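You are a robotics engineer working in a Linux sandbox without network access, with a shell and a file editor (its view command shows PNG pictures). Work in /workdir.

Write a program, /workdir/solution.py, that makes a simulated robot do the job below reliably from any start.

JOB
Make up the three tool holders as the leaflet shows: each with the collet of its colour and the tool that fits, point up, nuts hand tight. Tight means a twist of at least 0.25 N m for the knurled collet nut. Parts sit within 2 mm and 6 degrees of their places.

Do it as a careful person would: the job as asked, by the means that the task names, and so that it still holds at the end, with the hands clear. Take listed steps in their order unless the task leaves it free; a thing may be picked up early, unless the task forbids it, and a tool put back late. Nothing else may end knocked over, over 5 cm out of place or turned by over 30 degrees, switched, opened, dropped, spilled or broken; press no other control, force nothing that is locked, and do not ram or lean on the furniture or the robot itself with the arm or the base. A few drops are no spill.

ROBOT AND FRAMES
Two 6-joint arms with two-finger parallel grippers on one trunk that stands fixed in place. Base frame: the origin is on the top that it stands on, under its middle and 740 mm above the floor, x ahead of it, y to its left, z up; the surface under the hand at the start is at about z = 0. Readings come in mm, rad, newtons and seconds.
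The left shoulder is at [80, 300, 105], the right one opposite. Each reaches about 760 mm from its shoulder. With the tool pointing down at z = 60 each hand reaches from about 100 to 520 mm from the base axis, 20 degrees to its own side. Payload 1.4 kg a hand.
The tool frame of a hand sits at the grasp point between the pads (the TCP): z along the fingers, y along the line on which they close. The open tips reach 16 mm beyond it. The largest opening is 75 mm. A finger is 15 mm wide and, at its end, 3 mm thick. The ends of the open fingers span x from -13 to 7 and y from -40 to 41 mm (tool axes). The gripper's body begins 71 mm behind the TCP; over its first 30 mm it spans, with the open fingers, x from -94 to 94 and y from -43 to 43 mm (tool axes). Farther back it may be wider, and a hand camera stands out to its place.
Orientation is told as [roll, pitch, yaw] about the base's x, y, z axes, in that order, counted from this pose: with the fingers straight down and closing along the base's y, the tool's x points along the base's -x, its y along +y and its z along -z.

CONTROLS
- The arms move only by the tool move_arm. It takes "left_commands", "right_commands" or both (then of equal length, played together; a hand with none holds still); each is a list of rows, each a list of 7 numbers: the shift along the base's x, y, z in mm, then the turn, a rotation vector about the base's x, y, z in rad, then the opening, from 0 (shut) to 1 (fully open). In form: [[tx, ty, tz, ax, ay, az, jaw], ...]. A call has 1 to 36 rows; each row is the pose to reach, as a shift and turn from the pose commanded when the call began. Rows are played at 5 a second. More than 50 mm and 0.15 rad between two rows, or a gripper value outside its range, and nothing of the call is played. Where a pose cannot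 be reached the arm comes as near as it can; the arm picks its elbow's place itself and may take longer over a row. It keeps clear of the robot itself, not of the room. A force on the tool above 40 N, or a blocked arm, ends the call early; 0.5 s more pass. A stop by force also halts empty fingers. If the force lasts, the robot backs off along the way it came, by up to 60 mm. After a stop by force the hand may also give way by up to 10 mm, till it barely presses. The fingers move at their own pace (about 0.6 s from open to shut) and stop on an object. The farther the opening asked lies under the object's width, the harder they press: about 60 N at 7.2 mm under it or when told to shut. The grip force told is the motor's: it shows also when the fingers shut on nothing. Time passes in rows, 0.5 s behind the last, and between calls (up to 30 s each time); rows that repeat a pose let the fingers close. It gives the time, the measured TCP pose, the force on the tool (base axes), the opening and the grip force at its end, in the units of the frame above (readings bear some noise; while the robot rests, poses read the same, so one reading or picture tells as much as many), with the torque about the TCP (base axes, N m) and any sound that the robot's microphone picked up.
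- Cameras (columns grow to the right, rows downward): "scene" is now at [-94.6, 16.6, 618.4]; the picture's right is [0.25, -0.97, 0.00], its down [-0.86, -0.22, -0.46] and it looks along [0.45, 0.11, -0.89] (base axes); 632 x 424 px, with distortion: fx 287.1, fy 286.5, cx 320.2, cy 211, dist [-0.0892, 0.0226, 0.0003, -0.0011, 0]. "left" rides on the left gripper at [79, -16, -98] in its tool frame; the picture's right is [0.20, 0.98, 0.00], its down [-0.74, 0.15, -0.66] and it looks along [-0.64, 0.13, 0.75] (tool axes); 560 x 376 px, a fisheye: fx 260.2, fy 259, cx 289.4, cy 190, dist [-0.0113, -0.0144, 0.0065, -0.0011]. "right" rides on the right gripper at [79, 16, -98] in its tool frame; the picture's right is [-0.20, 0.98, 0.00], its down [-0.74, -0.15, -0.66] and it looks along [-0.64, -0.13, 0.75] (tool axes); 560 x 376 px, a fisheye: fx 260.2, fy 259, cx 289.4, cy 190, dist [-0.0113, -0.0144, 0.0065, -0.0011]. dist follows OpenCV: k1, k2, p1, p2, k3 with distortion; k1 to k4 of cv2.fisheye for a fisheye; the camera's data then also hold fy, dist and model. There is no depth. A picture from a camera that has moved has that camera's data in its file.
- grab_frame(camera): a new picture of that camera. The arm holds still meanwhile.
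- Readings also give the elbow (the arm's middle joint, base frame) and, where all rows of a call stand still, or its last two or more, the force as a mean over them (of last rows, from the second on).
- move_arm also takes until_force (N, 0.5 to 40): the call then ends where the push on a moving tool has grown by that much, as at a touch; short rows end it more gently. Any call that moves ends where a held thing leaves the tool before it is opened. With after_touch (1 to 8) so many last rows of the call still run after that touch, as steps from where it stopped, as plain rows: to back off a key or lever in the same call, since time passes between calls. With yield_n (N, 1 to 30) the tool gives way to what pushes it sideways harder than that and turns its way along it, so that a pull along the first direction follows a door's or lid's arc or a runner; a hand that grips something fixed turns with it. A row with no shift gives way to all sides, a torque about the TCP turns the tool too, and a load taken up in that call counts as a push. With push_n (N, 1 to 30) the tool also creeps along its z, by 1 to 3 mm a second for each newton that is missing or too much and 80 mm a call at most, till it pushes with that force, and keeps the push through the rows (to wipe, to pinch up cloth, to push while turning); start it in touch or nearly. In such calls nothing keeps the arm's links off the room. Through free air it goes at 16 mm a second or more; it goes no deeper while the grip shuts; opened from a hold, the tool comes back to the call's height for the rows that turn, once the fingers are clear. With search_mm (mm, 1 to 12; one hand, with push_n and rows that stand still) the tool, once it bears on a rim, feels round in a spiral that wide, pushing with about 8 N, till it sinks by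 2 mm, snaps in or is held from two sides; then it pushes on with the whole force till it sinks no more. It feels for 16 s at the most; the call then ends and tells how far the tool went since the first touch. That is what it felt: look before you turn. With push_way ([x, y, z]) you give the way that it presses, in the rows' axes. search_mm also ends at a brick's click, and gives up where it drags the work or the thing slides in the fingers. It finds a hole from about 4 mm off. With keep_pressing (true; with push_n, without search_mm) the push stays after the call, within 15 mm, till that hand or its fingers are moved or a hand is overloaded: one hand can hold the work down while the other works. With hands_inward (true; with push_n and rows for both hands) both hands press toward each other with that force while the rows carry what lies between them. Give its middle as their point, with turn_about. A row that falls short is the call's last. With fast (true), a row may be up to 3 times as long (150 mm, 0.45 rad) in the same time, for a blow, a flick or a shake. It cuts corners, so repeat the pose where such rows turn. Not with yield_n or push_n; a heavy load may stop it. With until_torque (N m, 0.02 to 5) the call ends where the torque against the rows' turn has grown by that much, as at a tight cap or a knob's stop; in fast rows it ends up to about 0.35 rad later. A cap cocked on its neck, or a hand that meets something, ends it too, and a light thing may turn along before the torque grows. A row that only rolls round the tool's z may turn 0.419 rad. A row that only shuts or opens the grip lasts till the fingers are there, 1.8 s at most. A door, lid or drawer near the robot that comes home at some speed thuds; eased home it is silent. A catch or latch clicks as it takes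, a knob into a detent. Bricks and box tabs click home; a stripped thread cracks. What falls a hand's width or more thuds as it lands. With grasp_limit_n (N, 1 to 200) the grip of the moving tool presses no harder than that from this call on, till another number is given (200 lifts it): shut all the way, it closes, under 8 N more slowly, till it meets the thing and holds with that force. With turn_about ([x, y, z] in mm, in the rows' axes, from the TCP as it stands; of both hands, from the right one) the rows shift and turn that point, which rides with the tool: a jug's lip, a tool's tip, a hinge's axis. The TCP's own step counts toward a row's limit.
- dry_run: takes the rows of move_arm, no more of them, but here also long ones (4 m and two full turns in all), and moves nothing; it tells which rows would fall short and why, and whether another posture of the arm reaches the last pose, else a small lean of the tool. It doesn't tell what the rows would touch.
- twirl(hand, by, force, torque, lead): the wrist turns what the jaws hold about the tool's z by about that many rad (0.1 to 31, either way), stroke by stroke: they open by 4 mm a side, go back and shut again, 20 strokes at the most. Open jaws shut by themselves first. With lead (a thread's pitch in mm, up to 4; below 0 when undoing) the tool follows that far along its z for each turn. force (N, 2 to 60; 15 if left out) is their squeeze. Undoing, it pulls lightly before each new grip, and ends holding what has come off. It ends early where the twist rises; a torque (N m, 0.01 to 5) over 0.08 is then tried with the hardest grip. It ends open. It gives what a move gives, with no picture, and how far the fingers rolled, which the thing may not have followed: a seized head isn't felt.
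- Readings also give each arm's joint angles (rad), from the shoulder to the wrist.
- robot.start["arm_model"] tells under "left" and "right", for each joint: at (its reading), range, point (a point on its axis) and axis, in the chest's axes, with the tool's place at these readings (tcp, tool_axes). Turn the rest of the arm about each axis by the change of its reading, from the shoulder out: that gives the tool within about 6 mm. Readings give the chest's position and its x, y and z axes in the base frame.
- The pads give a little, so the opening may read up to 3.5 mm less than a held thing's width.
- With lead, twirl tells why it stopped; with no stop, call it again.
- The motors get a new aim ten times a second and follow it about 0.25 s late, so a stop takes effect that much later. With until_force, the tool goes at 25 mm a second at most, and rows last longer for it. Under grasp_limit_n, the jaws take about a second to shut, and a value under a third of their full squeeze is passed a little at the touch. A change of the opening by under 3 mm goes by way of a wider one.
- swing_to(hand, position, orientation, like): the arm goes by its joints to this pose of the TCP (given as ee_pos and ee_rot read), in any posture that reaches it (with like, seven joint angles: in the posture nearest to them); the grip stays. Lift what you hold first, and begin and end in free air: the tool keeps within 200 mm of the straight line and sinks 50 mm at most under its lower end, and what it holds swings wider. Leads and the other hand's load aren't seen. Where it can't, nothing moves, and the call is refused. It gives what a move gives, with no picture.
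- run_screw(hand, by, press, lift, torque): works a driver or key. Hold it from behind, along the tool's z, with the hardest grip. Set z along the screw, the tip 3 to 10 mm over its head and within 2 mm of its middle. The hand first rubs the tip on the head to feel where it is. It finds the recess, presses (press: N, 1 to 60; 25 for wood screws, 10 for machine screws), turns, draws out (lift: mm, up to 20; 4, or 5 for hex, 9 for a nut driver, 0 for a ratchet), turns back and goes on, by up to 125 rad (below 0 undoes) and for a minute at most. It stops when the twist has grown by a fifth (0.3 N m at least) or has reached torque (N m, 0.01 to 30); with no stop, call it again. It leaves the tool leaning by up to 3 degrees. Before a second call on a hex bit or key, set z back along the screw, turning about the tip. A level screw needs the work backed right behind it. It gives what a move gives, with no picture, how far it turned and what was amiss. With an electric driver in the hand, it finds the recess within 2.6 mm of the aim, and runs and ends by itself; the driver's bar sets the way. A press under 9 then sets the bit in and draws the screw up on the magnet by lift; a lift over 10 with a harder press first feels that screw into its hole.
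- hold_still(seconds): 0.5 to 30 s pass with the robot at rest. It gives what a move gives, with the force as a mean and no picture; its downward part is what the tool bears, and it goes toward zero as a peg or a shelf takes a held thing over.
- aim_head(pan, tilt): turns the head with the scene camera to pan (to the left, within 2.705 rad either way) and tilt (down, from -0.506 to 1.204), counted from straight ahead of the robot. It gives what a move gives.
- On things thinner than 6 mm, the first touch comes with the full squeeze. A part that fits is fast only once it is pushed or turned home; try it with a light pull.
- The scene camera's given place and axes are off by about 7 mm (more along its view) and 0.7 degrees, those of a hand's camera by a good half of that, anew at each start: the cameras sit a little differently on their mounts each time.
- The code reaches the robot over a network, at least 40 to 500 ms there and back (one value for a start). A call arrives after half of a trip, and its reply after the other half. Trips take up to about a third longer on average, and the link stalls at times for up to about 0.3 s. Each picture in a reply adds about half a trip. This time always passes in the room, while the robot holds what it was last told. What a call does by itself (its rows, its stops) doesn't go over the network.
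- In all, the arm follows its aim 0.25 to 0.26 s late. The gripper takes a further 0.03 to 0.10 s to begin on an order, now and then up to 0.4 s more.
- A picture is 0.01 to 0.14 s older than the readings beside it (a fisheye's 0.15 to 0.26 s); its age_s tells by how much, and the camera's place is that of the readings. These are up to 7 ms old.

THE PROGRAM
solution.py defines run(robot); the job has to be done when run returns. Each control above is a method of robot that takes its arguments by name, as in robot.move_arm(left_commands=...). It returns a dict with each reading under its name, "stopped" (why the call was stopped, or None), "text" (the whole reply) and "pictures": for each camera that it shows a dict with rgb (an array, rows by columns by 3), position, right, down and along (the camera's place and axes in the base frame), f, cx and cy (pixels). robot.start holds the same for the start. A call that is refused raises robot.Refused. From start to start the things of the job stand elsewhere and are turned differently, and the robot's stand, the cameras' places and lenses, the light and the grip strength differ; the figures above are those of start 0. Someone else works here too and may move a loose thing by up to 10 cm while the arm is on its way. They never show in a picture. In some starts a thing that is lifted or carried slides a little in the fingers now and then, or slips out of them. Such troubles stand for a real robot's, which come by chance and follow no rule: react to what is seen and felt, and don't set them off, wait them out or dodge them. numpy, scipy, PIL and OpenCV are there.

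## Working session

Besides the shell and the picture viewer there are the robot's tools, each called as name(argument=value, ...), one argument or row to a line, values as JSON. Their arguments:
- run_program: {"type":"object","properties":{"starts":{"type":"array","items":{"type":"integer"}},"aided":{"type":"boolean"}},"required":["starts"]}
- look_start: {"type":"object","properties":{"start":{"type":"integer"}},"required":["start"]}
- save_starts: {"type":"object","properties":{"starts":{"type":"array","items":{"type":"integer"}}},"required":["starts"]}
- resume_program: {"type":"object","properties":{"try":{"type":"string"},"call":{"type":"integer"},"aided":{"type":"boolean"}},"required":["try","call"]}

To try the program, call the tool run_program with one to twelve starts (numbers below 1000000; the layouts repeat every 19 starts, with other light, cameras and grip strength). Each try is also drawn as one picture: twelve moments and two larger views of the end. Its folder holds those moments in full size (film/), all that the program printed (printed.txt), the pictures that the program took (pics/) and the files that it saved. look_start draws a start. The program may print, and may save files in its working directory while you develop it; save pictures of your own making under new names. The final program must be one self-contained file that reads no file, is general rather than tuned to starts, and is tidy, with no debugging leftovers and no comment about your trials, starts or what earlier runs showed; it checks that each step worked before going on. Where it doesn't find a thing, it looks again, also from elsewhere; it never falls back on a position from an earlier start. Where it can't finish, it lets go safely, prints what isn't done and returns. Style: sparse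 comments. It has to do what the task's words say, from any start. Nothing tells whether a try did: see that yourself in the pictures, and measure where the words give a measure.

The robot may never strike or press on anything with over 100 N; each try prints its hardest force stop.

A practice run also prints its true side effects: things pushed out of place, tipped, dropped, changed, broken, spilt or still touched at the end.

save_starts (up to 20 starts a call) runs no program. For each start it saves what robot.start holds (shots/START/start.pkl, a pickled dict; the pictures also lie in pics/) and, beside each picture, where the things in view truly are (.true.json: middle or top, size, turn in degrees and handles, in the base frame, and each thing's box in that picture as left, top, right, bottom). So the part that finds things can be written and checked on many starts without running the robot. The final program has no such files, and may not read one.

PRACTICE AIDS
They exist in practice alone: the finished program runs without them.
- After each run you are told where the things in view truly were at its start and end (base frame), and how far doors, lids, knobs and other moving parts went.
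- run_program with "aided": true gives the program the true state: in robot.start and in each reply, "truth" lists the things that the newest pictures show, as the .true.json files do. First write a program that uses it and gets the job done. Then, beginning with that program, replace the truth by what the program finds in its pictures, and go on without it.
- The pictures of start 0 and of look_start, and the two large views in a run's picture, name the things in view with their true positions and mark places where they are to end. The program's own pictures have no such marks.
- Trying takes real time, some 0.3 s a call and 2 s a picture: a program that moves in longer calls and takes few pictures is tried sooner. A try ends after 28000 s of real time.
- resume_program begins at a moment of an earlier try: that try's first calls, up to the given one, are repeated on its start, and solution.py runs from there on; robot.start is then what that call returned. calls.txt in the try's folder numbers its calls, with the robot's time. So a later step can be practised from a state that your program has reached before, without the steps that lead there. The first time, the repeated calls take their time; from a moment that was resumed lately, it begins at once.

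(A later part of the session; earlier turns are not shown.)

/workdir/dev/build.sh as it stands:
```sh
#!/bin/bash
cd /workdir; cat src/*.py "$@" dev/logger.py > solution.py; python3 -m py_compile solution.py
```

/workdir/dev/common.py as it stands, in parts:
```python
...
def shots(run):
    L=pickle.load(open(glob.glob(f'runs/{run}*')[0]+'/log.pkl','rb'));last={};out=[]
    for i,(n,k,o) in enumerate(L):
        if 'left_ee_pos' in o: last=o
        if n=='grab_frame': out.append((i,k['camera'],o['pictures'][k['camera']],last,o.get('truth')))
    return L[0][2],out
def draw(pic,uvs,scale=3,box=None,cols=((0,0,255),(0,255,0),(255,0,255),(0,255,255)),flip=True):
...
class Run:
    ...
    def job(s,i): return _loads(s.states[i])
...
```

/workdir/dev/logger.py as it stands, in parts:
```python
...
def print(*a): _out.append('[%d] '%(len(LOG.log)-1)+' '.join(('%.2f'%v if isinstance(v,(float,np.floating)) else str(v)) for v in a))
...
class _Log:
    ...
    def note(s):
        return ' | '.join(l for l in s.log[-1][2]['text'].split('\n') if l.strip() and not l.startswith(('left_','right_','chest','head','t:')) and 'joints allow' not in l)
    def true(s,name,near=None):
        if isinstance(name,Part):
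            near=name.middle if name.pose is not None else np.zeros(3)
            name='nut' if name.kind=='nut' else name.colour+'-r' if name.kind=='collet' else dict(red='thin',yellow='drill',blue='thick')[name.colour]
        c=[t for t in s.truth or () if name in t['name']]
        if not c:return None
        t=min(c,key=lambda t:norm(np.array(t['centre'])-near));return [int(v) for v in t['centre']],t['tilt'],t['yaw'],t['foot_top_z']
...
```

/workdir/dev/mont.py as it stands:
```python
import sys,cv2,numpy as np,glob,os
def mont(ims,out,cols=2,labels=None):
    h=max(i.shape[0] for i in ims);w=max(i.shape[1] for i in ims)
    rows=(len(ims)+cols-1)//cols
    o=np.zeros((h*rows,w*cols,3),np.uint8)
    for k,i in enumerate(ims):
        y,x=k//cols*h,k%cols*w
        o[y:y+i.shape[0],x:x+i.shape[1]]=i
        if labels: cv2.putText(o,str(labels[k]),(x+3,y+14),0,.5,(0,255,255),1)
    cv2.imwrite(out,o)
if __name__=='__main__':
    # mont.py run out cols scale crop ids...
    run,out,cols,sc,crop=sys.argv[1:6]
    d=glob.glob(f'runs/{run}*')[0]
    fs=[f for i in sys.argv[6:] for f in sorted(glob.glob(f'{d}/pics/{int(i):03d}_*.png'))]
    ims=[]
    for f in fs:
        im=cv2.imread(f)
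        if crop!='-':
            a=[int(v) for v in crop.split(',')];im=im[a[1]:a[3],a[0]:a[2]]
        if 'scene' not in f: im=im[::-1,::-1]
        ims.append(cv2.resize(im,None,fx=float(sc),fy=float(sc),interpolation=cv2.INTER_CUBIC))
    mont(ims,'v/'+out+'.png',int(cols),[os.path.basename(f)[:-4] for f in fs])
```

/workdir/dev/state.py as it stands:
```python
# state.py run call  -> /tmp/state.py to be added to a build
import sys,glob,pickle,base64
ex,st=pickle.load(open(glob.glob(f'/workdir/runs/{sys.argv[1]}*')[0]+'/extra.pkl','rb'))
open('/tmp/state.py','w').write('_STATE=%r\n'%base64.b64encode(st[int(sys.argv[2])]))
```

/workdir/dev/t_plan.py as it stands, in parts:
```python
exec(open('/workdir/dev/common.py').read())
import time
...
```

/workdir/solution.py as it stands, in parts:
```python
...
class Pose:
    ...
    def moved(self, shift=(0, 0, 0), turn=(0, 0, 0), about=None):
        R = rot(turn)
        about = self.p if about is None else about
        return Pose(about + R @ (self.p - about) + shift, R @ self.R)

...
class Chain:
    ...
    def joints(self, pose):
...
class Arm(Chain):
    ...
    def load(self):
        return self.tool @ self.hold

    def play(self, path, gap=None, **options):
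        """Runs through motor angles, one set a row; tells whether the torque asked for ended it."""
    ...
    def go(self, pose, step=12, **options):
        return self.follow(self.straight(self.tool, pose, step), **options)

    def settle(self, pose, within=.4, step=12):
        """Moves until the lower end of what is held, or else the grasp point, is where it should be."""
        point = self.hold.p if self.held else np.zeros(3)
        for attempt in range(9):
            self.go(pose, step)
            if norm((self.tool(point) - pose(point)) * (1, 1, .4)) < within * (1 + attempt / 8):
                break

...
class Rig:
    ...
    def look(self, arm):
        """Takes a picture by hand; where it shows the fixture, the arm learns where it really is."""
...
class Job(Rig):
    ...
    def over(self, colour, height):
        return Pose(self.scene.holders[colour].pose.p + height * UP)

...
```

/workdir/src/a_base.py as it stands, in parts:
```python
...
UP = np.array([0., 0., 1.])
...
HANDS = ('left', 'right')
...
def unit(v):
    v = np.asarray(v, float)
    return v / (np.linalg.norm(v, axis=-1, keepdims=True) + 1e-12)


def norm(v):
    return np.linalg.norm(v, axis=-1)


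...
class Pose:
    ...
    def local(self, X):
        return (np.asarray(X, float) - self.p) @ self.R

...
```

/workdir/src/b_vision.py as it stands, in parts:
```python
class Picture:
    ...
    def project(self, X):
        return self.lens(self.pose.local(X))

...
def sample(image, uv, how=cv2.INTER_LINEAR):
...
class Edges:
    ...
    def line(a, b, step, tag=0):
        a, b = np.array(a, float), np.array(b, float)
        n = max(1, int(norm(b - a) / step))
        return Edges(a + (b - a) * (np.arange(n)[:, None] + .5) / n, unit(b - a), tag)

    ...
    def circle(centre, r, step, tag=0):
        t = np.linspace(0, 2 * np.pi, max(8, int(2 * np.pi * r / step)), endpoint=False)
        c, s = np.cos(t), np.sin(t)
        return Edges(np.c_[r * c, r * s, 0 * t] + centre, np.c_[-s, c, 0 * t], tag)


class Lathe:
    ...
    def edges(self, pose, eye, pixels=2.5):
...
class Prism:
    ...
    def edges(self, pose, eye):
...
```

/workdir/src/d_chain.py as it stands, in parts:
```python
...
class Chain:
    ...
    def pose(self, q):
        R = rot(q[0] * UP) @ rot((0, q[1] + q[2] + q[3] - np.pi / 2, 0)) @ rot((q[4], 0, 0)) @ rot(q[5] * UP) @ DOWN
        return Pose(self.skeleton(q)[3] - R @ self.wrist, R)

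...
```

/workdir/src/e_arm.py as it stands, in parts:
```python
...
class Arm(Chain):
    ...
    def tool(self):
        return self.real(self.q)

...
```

```bash
cd /workdir && cat > dev/t1.py <<'E'
exec(open('/workdir/dev/common.py').read())
ims=[];lab=[]
for run,calls in (('011_start0',(113,116,159)),('011_start13',(114,117,129,218,221,228))):
    R=Run(run)
    for i in calls:
        pic,J,a=R.pic(i)
        part=a.held or min(J.scene.tools.values(),key=lambda t:norm(t.pose.p-a.tool.p))
        e=part.shape.edges(part.pose,pic.pose.p);uv=pic.project(e.X)
        c=uv.mean(0).astype(int);box=(c[0]-40,c[1]-45,c[0]+40,c[1]+45)
        ims.append(np.hstack([draw(pic,[],4,box),draw(pic,[uv],4,box)]));lab.append(f'{run} {i}')
mont(ims,'v/m.png',3,lab)
E
python3 dev/t1.py
```

```text
(no output)
```

View /workdir/v/m.png

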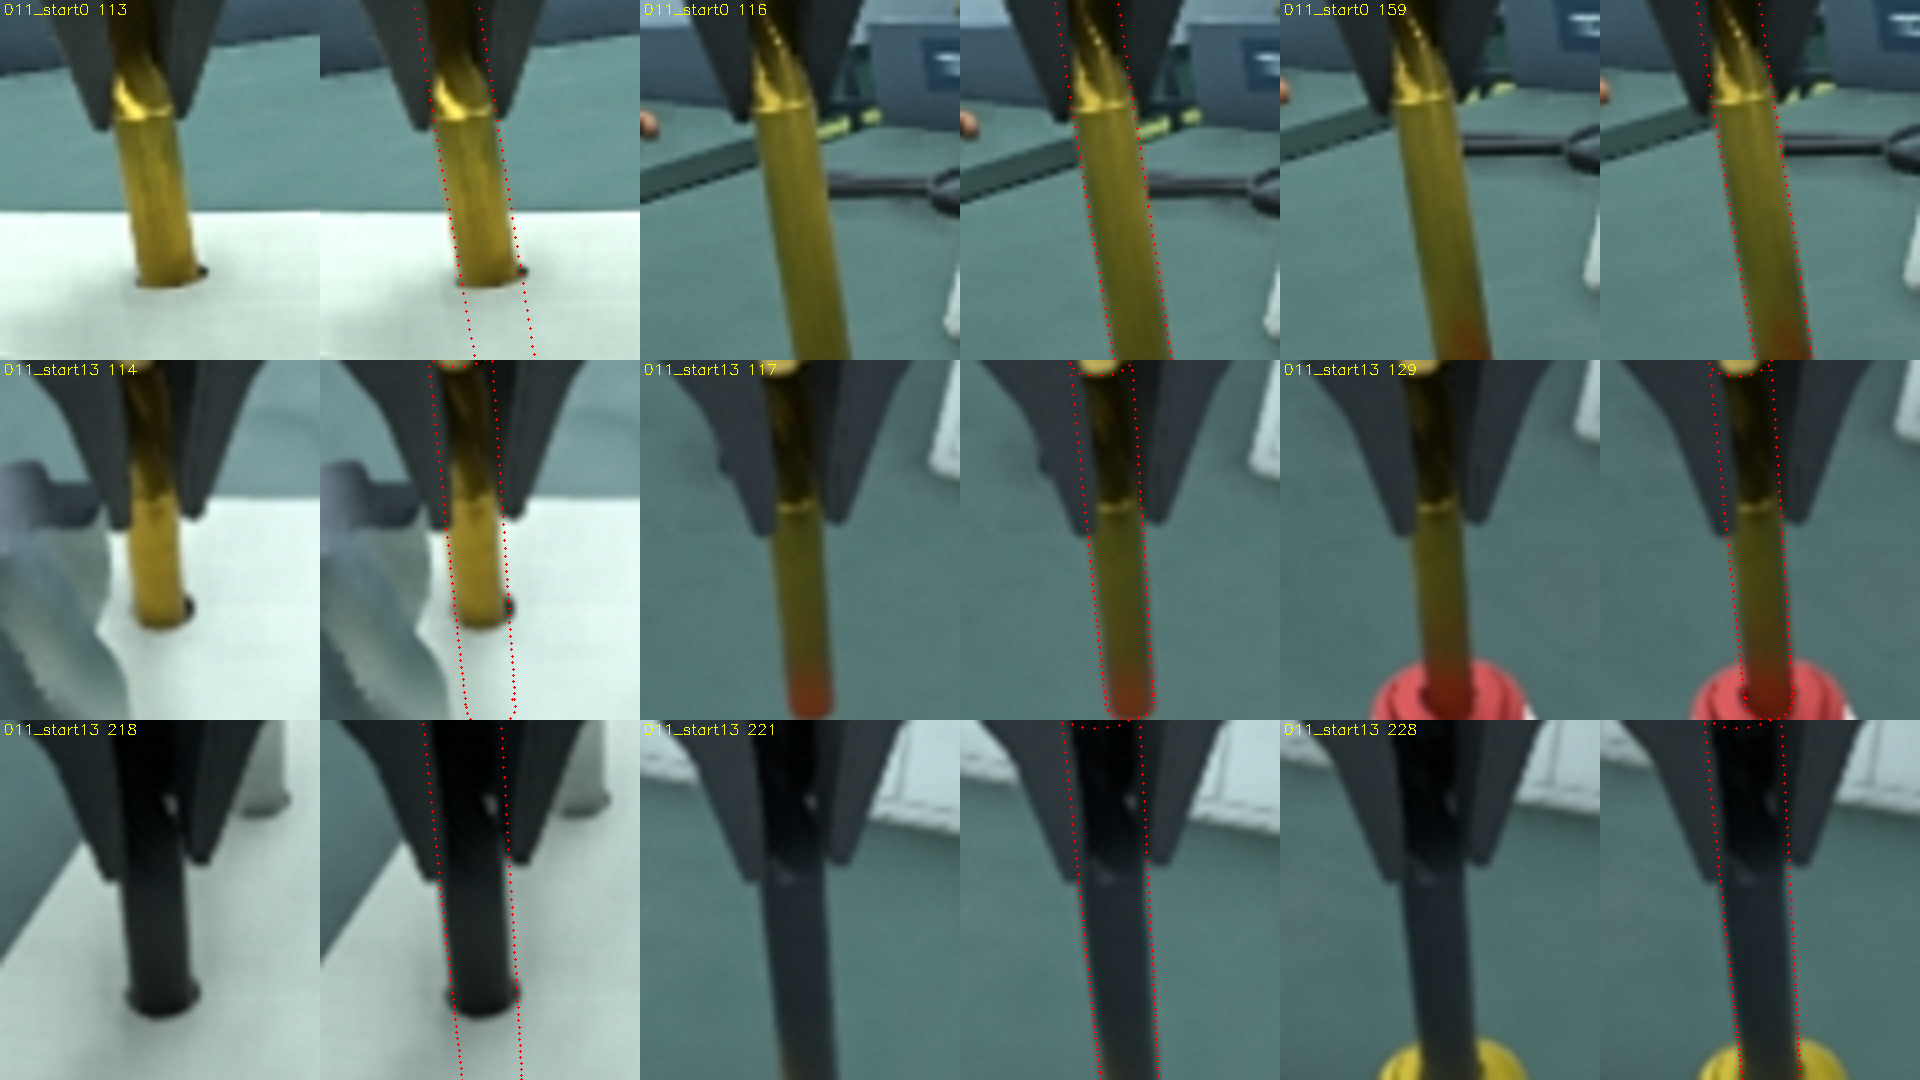

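```bash
cd /workdir && cat > dev/t1.py <<'E'
exec(open('/workdir/dev/common.py').read())
ims=[];lab=[]
for run,calls in (('011_start0',(113,116,159)),('011_start13',(114,117,129,218,221,228))):
    R=Run(run)
    for i in calls:
        pic,J,a=R.pic(i)
        part=a.held or min(J.scene.tools.values(),key=lambda t:norm(t.pose.p-a.tool.p))
        e=part.shape.edges(part.pose,pic.pose.p);uv=pic.project(e.X)
        c=((uv.min(0)+uv.max(0))/2).astype(int);box=(c[0]-30,c[1]-85,c[0]+30,c[1]+85)
        pic.rgb=255*(pic.rgb/255)**.6
        ims.append(np.hstack([draw(pic,[],3,box),draw(pic,[uv],3,box)]));lab.append(f'{run} {i}')
mont(ims,'v/m.png',5,lab)
E
python3 dev/t1.py
```

```text
(no output)
```

View /workdir/v/m.png

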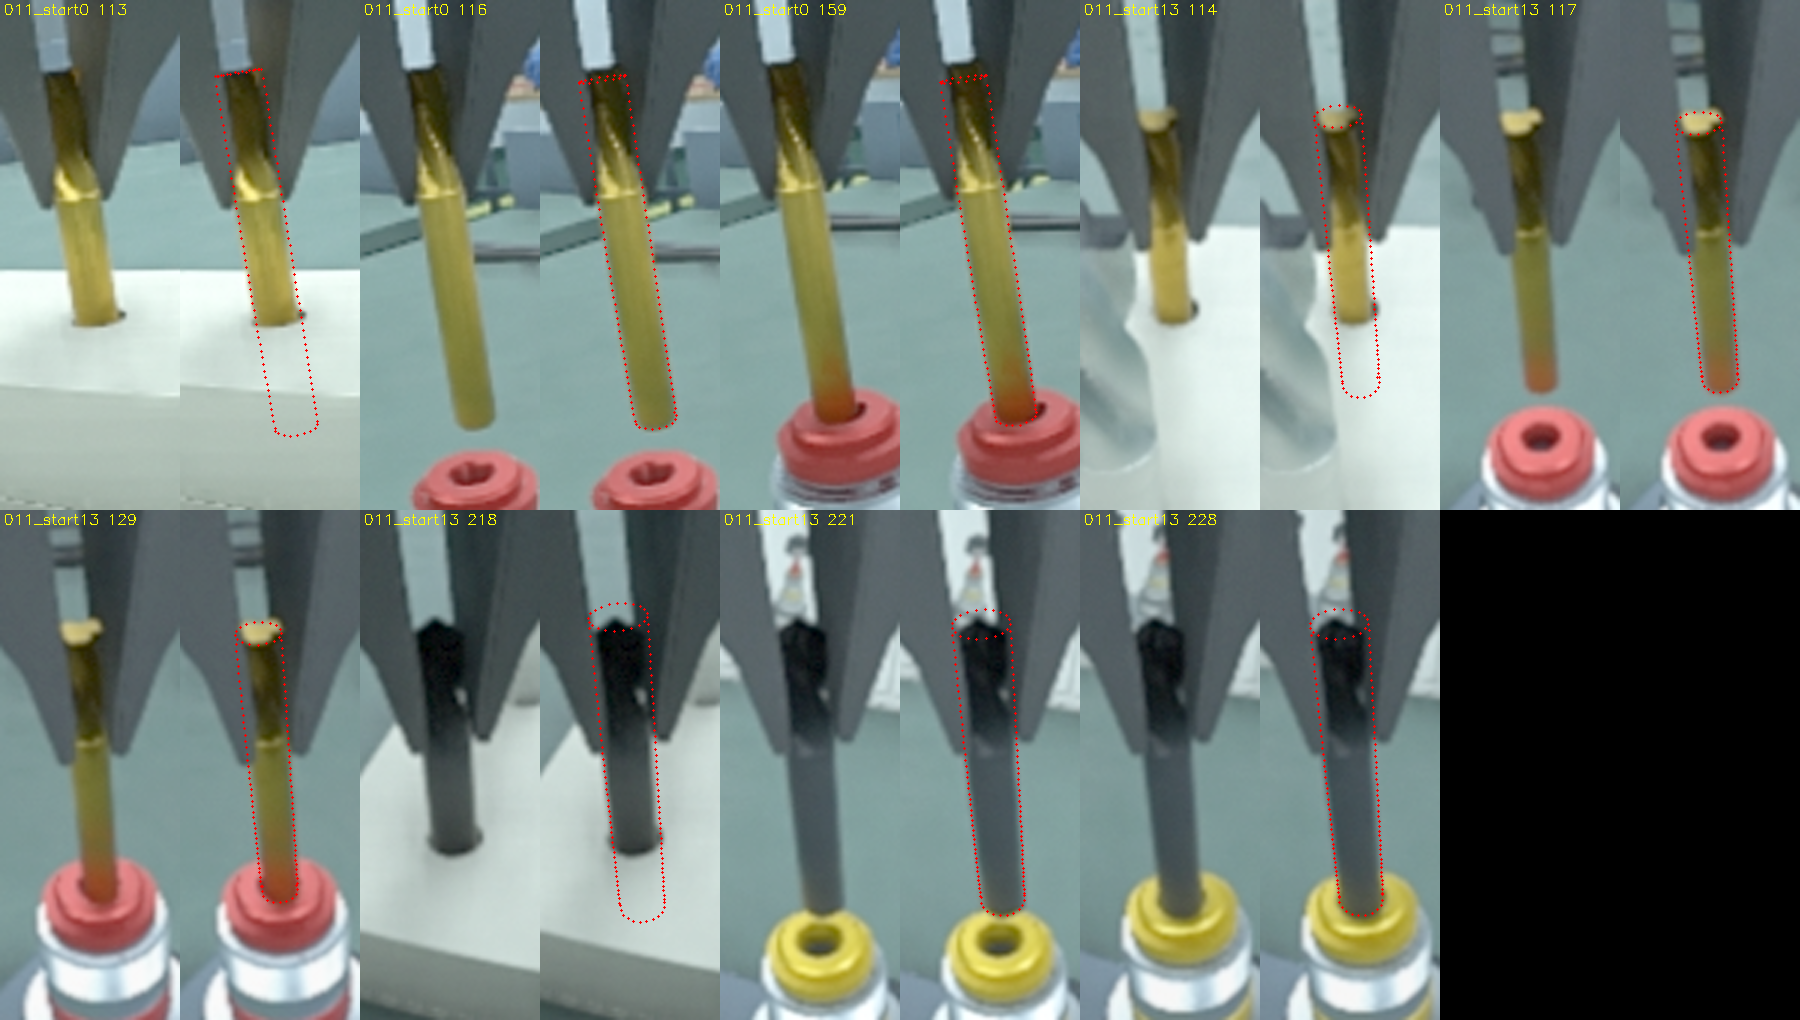

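```bash
cd /workdir && grep -h "check tool" runs/01*/log.txt runs/00[5-9]*/log.txt | cut -c1-150; for r in 011_start0 011_start8 011_start9 011_start13; do echo $r; grep -E "PLAN tool|check tool|TROUBLE tool" runs/$r/log.txt | cut -c1-110 | awk '{print}' | head -30; done; python3 - <<'E'
exec(open('/workdir/dev/common.py').read())
R=Run('011_start13')
for t in R.L[117][2]['truth']:
    if any(k in t['name'] for k in ('thin','drill','thick','nut','red-r')):print(t)
E
```

```text
[1467] check tool for the red holder 0.07 [0.01 0.03 2.96] err [137. -23. 109.] true [173, 123, 4] tilt 90
[1495] check tool for the blue holder 0.51 [ 0.06 -0.09 -0.36] err [ 0.1 -0.1 -0.9] true [310, 0, 119] tilt 0
[168] check tool for the red holder 0.57 [ 0.06 -0.06 -0.15] err [ 0.1 -0.1 -0.2] true [260, -50, 110] tilt 0
[1104] check tool for the yellow holder 0.11 [-0.13  0.05 -2.64] err [153.8  41.1 106.4] true [106, -91, 5] tilt 90
[293] check tool for the yellow holder 0.47 [0.06 0.03 1.24] err [0.1 0.  1.2] true [310, -100, 114] tilt 0
[375] check tool for the blue holder 0.56 [ 0.09 -0.19 -0.  ] err [ 0.1 -0.2 -0.5] true [310, -200, 119] tilt 0
[260] check tool for the blue holder 0.42 [ 0.01 -0.04 -0.42] err [ 0.  -0.  -0.9] true [260, -200, 119] tilt 0
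011_start0
[103] PLAN tool for the red holder 0.85 right 0.80 0.63 [ 353.17 -230.72    4.3 ] None
[330] TROUBLE tool red it does not go in
[524] TROUBLE tool red it does not go in
[781] TROUBLE tool red it does not go in
[929] TROUBLE tool red it does not go in
[1144] TROUBLE tool red it does not go in
[1395] TROUBLE tool red it does not go in
[1467] check tool for the red holder 0.07 [0.01 0.03 2.96] err [137. -23. 109.] true [173, 123, 4] tilt 90
[1468] PLAN tool for the blue holder 0.08 right 0.35 0.84 [ 371.24 -178.58    4.18] None
[1495] check tool for the blue holder 0.51 [ 0.06 -0.09 -0.36] err [ 0.1 -0.1 -0.9] true [310, 0, 119] tilt 0
011_start8
[106] PLAN tool for the red holder 0.12 right 0.35 -1.47 [ 184.75 -423.57    5.25] None
[118] TROUBLE tool red it is not where it was
[119] PLAN tool for the red holder 0.13 right 0.35 -1.47 [ 184.18 -423.      4.01] None
[126] TROUBLE tool red it is not where it was
[127] PLAN tool for the red holder 0.13 right 0.35 -1.47 [ 183.82 -423.14    4.01] None
[134] TROUBLE tool red it is not where it was
[135] PLAN tool for the red holder 0.13 right 0.35 -1.47 [ 184.27 -422.94    4.  ] None
[142] TROUBLE tool red it is not where it was
[143] PLAN tool for the red holder 0.13 right 0.35 -1.47 [ 184.3  -423.01    4.  ] None
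[155] TROUBLE tool red it is not where it was
[156] PLAN tool for the red holder 0.16 right 0.35 -1.47 [ 180.82 -423.82    3.91] None
[169] TROUBLE tool red it is not where it was
[170] PLAN tool for the yellow holder 2.00 left 1.00 -2.30 [ 159.78 -314.26    3.68] None
[181] TROUBLE tool yellow it is not where it was
[182] PLAN tool for the yellow holder 2.00 left 1.00 -2.30 [ 157.44 -316.11    4.97] None
[293] check tool for the yellow holder 0.47 [0.06 0.03 1.24] err [0.1 0.  1.2] true [310, -100, 114] tilt 0
[294] PLAN tool for the blue holder 0.18 right 0.35 -1.47 [ 168.49 -370.94    3.78] None
[375] check tool for the blue holder 0.56 [ 0.09 -0.19 -0.  ] err [ 0.1 -0.2 -0.5] true [310, -200, 119] tilt 
011_start9
[103] PLAN tool for the red holder 0.13 right 0.35 -1.47 [ 210.6  -396.89    4.11] None
[113] TROUBLE tool red it is not where it was
[114] PLAN tool for the red holder 0.13 right 0.35 -1.47 [ 210.4  -396.9     4.14] None
[124] TROUBLE tool red it is not where it was
[125] PLAN tool for the red holder 0.13 right 0.35 -1.47 [ 209.92 -397.54    4.18] None
[138] TROUBLE tool red it is not where it was
[139] PLAN tool for the red holder 0.13 right 0.35 -1.47 [ 209.53 -397.76    4.26] None
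[152] TROUBLE tool red it is not where it was
[153] PLAN tool for the red holder 0.13 right 0.35 -1.47 [ 209.72 -397.72    4.25] None
[163] TROUBLE tool red it is not where it was
[164] PLAN tool for the red holder 0.13 right 0.35 -1.47 [ 209.3  -397.83    4.27] None
[177] TROUBLE tool red it is not where it was
[178] PLAN tool for the yellow holder 0.52 right 0.20 -0.84 [ 174.53 -291.69    4.19] None
[184] TROUBLE tool yellow out of reach
[185] PLAN tool for the yellow holder 0.58 right 0.20 -0.84 [ 174.47 -291.18    3.82] None
[191] TROUBLE tool yellow out of reach
[192] PLAN tool for the yellow holder 0.59 right 0.20 -0.84 [ 174.47 -291.23    3.8 ] None
[198] TROUBLE tool yellow out of reach
[199] PLAN tool for the yellow holder 0.58 right 0.20 -0.84 [ 174.49 -291.21    3.83] None
[205] TROUBLE tool yellow out of reach
[206] PLAN tool for the yellow holder 0.60 right 0.20 -0.84 [ 174.46 -291.1     3.81] None
[212] TROUBLE tool yellow out of reach
[213] PLAN tool for the yellow holder 0.58 right 0.20 -0.84 [ 174.44 -291.24    3.83] None
[219] TROUBLE tool yellow out of reach
[220] PLAN tool for the blue holder 0.16 right 0.35 -1.26 [ 191.47 -344.53    3.79] None
[260] check tool for the blue holder 0.42 [ 0.01 -0.04 -0.42] err [ 0.  -0.  -0.9] true [260, -200, 119] tilt 
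011_start13
[104] PLAN tool for the red holder 0.09 right 0.35 -1.26 [ 203.18 -521.54    3.72] None
[168] check tool for the red holder 0.57 [ 0.06 -0.06 -0.15] err [ 0.1 -0.1 -0.2] true [260, -50, 110] tilt 0
[169] PLAN tool for the yellow holder 0.11 right 0.35 -1.05 [ 203.6  -407.55    4.26] None
[177] TROUBLE tool yellow it is not where it was
[178] PLAN tool for the yellow holder 0.12 right 0.35 -1.05 [ 202.82 -408.53    4.33] None
[185] TROUBLE tool yellow it is not where it was
[186] PLAN tool for the yellow holder 0.12 right 0.35 -1.05 [ 203.18 -407.96    4.33] None
[193] TROUBLE tool yellow it is not where it was
[194] PLAN tool for the yellow holder 0.12 right 0.35 -1.05 [ 203.03 -408.09    4.23] None
[201] TROUBLE tool yellow it is not where it was
[202] PLAN tool for the yellow holder 0.12 right 0.35 -1.05 [ 203.09 -408.34    4.37] None
[209] TROUBLE tool yellow it is not where it was
[210] PLAN tool for the yellow holder 0.12 right 0.35 -1.05 [ 203.1  -408.16    4.24] None
[339] TROUBLE tool yellow it does not go in
[432] TROUBLE tool blue it does not go in
[499] TROUBLE tool blue it does not go in
[599] TROUBLE tool blue it does not go in
[687] TROUBLE tool blue it does not go in
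[761] TROUBLE tool blue it does not go in
[831] TROUBLE tool blue it does not go in
[1104] check tool for the yellow holder 0.11 [-0.13  0.05 -2.64] err [153.8  41.1 106.4] true [106, -91, 5] ti
{'name': 'red-ringed collet', 'centre': [260.0, -50.0, 94.0], 'size': [26.0, 26.0, 34.0], 'yaw': -99.0, 'tilt': 0, 'foot_top_z': [77.0, 111.0]}
{'name': 'thin end mill', 'centre': [261.0, -51.0, 161.0], 'size': [8.0, 8.0, 66.0], 'yaw': 29.0, 'tilt': 0, 'foot_top_z': [128.0, 194.0]}
{'name': 'spotting drill', 'centre': [191.0, -416.0, 41.0], 'size': [10.0, 10.0, 74.0], 'yaw': -91.0, 'tilt': 0, 'foot_top_z': [4.0, 78.0]}
{'name': 'thick end mill', 'centre': [190.0, -472.0, 46.0], 'size': [12.0, 12.0, 83.0], 'yaw': -91.0, 'tilt': 0, 'foot_top_z': [4.0, 87.0]}
{'name': 'knurled collet nut', 'centre': [468.0, 129.0, 11.0], 'size': [42.0, 42.0, 22.0], 'yaw': -39.0, 'tilt': 0, 'foot_top_z': [0.0, 22.0]}
{'name': 'knurled collet nut', 'centre': [278.0, 294.0, 11.0], 'size': [42.0, 42.0, 22.0], 'yaw': -43.0, 'tilt': 0, 'foot_top_z': [0.0, 22.0]}
{'name': 'knurled collet nut', 'centre': [158.0, -211.0, 11.0], 'size': [42.0, 42.0, 22.0], 'yaw': 154.0, 'tilt': 0, 'foot_top_z': [0.0, 22.0]}
```

```bash
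cd /workdir && cat > dev/t2.py <<'E'
exec(open('/workdir/dev/common.py').read())
ims=[];lab=[]
import re
for run in ('011_start0','011_start13','011_start8','011_start9'):
    R=Run(run);prev=None
    for i,(n,k,o) in enumerate(R.L):
        if n!='grab_frame' or k['camera']=='scene':continue
        J0=R.job(i-1);a0=J0.arms[HANDS.index(k['camera'])]
        key=a0.held and a0.held.name
        if key and key!=prev and a0.held.kind=='tool':
            pic,J,a=R.pic(i)
            pose=a.tool@a0.hold;h=a0.held.shape.height;r=a0.held.shape.radius
            e=pose.local(pic.pose.p);f=unit(e*(1,1,0));s=np.cross(UP,f)
            zz,tt=np.meshgrid(np.arange(90,-8,-.1),np.arange(-9,9,.1),indexing='ij')
            X=zz[...,None]*UP+tt[...,None]*s+np.sqrt(np.maximum(r*r-tt**2,0))[...,None]*f*0
            im=sample(255*(pic.rgb/255)**.6,pic.project(pose(X)),cv2.INTER_CUBIC).clip(0,255)[...,::-1].astype(np.uint8).copy()
            for z in range(0,90,10):cv2.line(im,(0,900-10*z),(12,900-10*z),(0,0,255))
            for z in (0,h):cv2.line(im,(20,int(900-10*z)),(160,int(900-10*z)),(0,255,0))
            for t in(-r,r):
                for z in range(0,90,2):cv2.circle(im,(int(90+10*t),900-10*z),1,(0,0,255))
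            ims.append(im);lab.append(f'{run[9:]} {i} {np.degrees(np.arctan2(e[2],norm(e[:2]))):.0f}')
        prev=key
mont(ims,'v/m.png',11,lab)
E
python3 dev/t2.py
```

```text
(no output)
```

View /workdir/v/m.png

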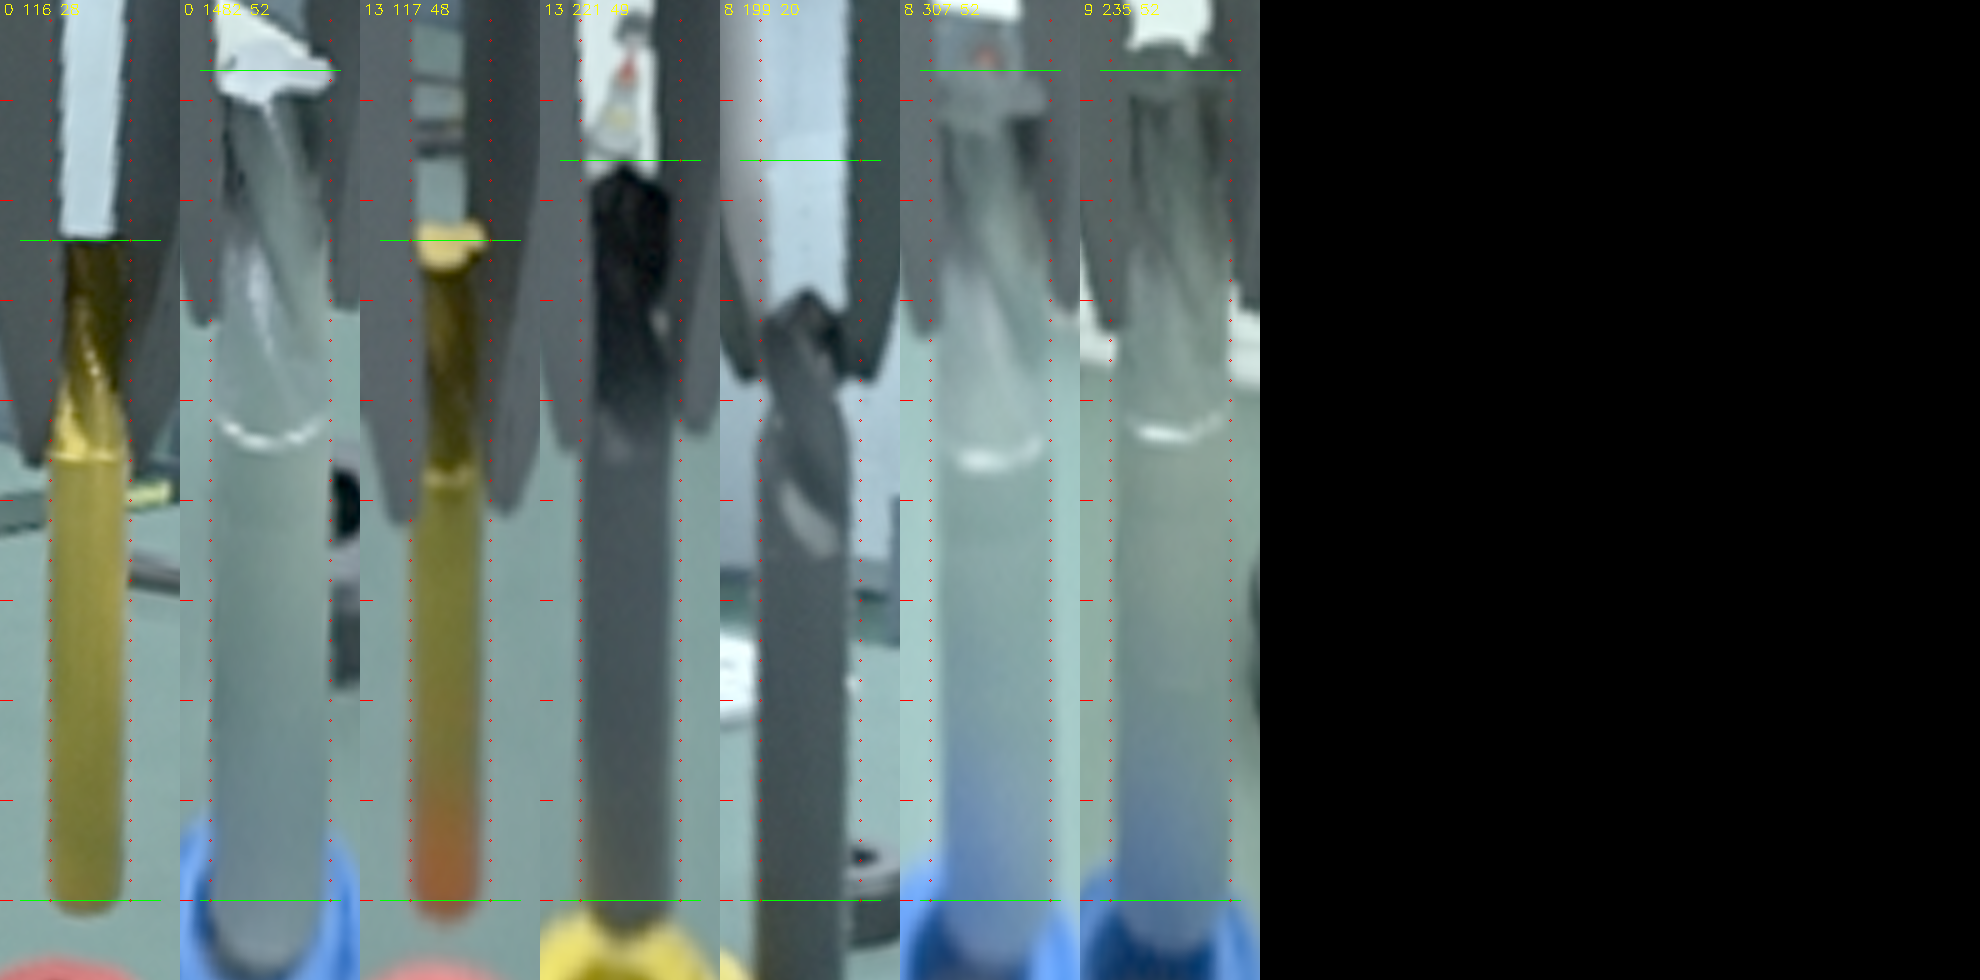

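```bash
cd /workdir && python3 dev/state.py 011_start13 127 && cat > /tmp/x.py <<'E'
def resumed(job):
    arm=[a for a in job.arms if a.held][0];part=arm.held;c=part.colour
    show=lambda w:_bi.print(w,arm.load.p-job.over(c,0).p,arm.force,LOG.note())
    def tr():job.look(arm);_bi.print('   ',LOG.true(part))
    tr();show('start')
    start=arm.tool
    for off in ((0,0),(3,0),(-2,2),(0,-3),(4,4)):
        arm.settle(start.moved((*off,0)),.7,6)
        show('hover');tr()
        arm.go(arm.tool.moved(-6*UP),2,free=False)
        show('touch');tr()
        try:arm.play([arm.joints(arm.aim)]*2,push_n=8,search_mm=6,push_way=[0,0,-1])
        except Trouble as t:_bi.print('T',t)
        show('search');_bi.print(arm.reply['t']);tr()
        arm.note(job.robot.move_arm(**{arm.name+'_commands':[[0,0,0,0,0,0,0]]*2}));show('still')
        arm.note(job.robot.move_arm(**{arm.name+'_commands':[[0,0,z,0,0,0,0] for z in np.linspace(3,125-arm.load.p[2],10)]}));show('up')
        arm.aim=arm.reading
E
cat src/*.py /tmp/state.py dev/logger.py /tmp/x.py > solution.py; sed -i 's#cat src/\*.py "$@" dev/logger.py#cat src/*.py dev/logger.py "$@"#' dev/build.sh; cat dev/build.sh
```

```text
#!/bin/bash
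cd /workdir; cat src/*.py dev/logger.py "$@" > solution.py; python3 -m py_compile solution.py
```

resume_program(
  try="011_start13",
  call=127,
  aided=true,
)

```text
start 13: the program ran to its end; ended at 295 s after 58 calls; force stops 0; side effects: th tool8 is still touched; picture: runs/012_start13/film.png
truly, at the start (base frame, mm): red-ringed collet middle [387.0, -148.0, 17.0], turned -98.0 degrees; thin end mill middle [189.0, -529.0, 37.0], turned -91.0 degrees; yellow-ringed collet middle [113.0, -82.0, 17.0], turned -24.0 degrees; blue-ringed collet middle [342.0, -71.0, 17.0], turned 111.0 degrees; thick end mill middle [190.0, -473.0, 46.0], turned -91.0 degrees; knurled collet nut middle [468.0, 129.0, 11.0], turned -39.0 degrees; knurled collet nut middle [278.0, 294.0, 11.0], turned -43.0 degrees; knurled collet nut middle [158.0, -211.0, 11.0], turned 154.0 degrees; leaflet middle [592.0, -150.0, 133.0], turned -89.0 degrees; collet block middle [235.0, 140.0, 9.0], turned -90.0 degrees; magnifying glass middle [620.0, 310.0, 9.0], turned -70.0 degrees; tool block middle [190.0, -473.0, 13.0], turned -91.0 degrees; calculator middle [620.0, -630.0, 10.0], turned -102.0 degrees
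truly, at the end (base frame, mm): red-ringed collet middle [260.0, -49.0, 94.0], turned -90.0 degrees; thin end mill middle [234.0, -75.0, 158.0], turned 34.0 degrees; yellow-ringed collet middle [260.0, -150.0, 94.0], turned -61.0 degrees; spotting drill middle [191.0, -416.0, 41.0], turned -91.0 degrees; blue-ringed collet middle [260.0, -250.0, 94.0], turned 172.0 degrees; knurled collet nut middle [468.0, 129.0, 11.0], turned -39.0 degrees; knurled collet nut middle [278.0, 294.0, 11.0], turned -43.0 degrees; knurled collet nut middle [158.0, -211.0, 11.0], turned 154.0 degrees; collet block middle [235.0, 140.0, 9.0], turned -90.0 degrees; leaflet middle [592.0, -150.0, 133.0], turned -89.0 degrees; tool block middle [190.0, -473.0, 13.0], turned -91.0 degrees
, 177.0])
T stopped in row 2 (right hand): it sank and bears again, or is held from two sides; the commanded pose is now the measured one
search [ 4.04  6.68 86.96] [-0.2 -0.6  0.1] the right tool went since the first touch: [4.1, 5.7, -23.6] | stopped in row 2 (right hand): it sank and bears again, or is held from two sides; the commanded pose is now the measured one
180.9
    ([261, -48, 121], 4, 32.0, [87.0, 154.0])
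still [ 4.66  5.88 86.95] [-0.8 -1.2 -1.2] 
up [  3.87   5.24 123.98] [-0.4 -1.9 -1.9] 
hover [  3.34  -0.62 114.88] [0.7 1.5 0.4] 
    ([260, -53, 149], 7, 32.0, [115.0, 182.0])
touch [  0.71  -1.22 110.45] [1.4 2.9 1.4] 
    ([258, -55, 144], 7, 32.0, [111.0, 178.0])
T stopped in row 2 (right hand): it sank and bears again, or is held from two sides; the commanded pose is now the measured one
search [ 4.53  8.19 77.3 ] [ 0.1 -1.1 -0.3] the right tool went since the first touch: [0.6, 5.2, -34.2] | stopped in row 2 (right hand): it sank and bears again, or is held from two sides; the commanded pose is now the measured one
202.6
    ([260, -49, 110], 1, 32.0, [77.0, 143.0])
still [ 5.76  6.94 77.05] [ 0.  -0.5 -0.3] 
up [  3.59   4.67 122.49] [-1.1 -1.5 -1.5] 
hover [ -1.67   1.97 115.75] [0.9 1.3 1.3] 
    ([255, -50, 150], 7, 33.0, [117.0, 183.0])
touch [ -5.     0.33 110.55] [1.1 1.8 1.6] 
    ([253, -53, 144], 7, 33.0, [111.0, 177.0])
search [  0.01   5.94 109.66] [-2.5 -1.  10.7] the right tool went since the first touch: [2.6, 2.1, -0.5]
227.7
    ([255, -50, 144], 4, 33.0, [111.0, 177.0])
still [  0.12   5.99 110.58] [-2.1 -1.1 10.5] 
up [  0.5    6.12 110.8 ] [-2.6 -1.   3.1] 
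hover [  0.22  -3.46 115.68] [1.  1.6 1.2] 
    ([258, -58, 149], 8, 33.0, [115.0, 182.0])
touch [ -0.28  -5.41 108.11] [1.  1.1 0.4] 
    ([257, -59, 142], 9, 33.0, [109.0, 175.0])
search [  5.89   0.01 104.79] [-2.2 -2.6 10.7] the right tool went since the first touch: [1.5, 3.5, -1.3]
258.6
    ([258, -58, 140], 11, 34.0, [106.0, 173.0])
still [  6.08   0.09 105.38] [-3.1 -1.7 10.3] 
up [ -0.57  -4.95 101.15] [-1.5 -2.  -3.1] 
hover [  3.9    3.14 115.37] [-0.9  0.3  0. ] 
    ([258, -53, 150], 17, 35.0, [117.0, 183.0])
touch [  1.45   2.58 110.24] [0.7 1.7 1.2] 
    ([257, -54, 145], 17, 34.0, [112.0, 178.0])
search [-18.9  -16.94  33.89] [0.2 0.1 0.4] the right tool went since the first touch: [-20.6, -19.3, -70.8]
291.4
    ([234, -76, 70], 23, 34.0, [37.0, 102.0])
still [-17.57 -17.77  33.43] [ 0.7  0.8 -0.1] 
up [-18.21 -17.26 121.85] [-0.7 -1.3 -2.3]
```

```bash
cd /workdir && head -12 runs/012_start13/printed.txt; tail -58 runs/012_start13/calls.txt | cut -c1-100 | head -30
```

```text
    ([258, -51, 149], 2, 30.0, [116.0, 182.0])
start [ -0.3   -0.33 115.33] [0.1 1.2 0.9] taken
hover [ -0.15   0.34 115.76] [1.  1.5 0.2] 
    ([258, -52, 149], 2, 30.0, [116.0, 182.0])
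touch [ -0.6   -0.29 110.65] [0.8 2.  1.9] 
    ([258, -52, 144], 2, 30.0, [111.0, 177.0])
T stopped in row 2 (right hand): it sank and bears again, or is held from two sides; the commanded pose is now the measured one
search [ 4.04  6.68 86.96] [-0.2 -0.6  0.1] the right tool went since the first touch: [4.1, 5.7, -23.6] | stopped in row 2 (right hand): it sank and bears again, or is held from two sides; the commanded pose is now the measured one
180.9
    ([261, -48, 121], 4, 32.0, [87.0, 154.0])
still [ 4.66  5.88 86.95] [-0.8 -1.2 -1.2] 
up [  3.87   5.24 123.98] [-0.4 -1.9 -1.9] 
128 167.3 s grab_frame
129 168.3 s move_arm
130 169.1 s move_arm
131 169.9 s move_arm
132 170.7 s move_arm
133 170.8 s grab_frame
134 172.4 s move_arm
135 172.5 s grab_frame
136 180.9 s move_arm
137 181.0 s grab_frame
138 182.1 s move_arm
139 184.8 s move_arm
140 185.8 s move_arm
141 186.6 s move_arm
142 187.4 s move_arm
143 188.2 s move_arm
144 188.3 s grab_frame
145 189.8 s move_arm
146 189.9 s grab_frame
147 202.6 s move_arm
148 202.7 s grab_frame
149 203.8 s move_arm
150 206.4 s move_arm
151 207.4 s move_arm
152 208.2 s move_arm
153 208.3 s grab_frame
154 209.9 s move_arm
155 210.0 s grab_frame
156 227.7 s move_arm
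157 227.8 s grab_frame
```

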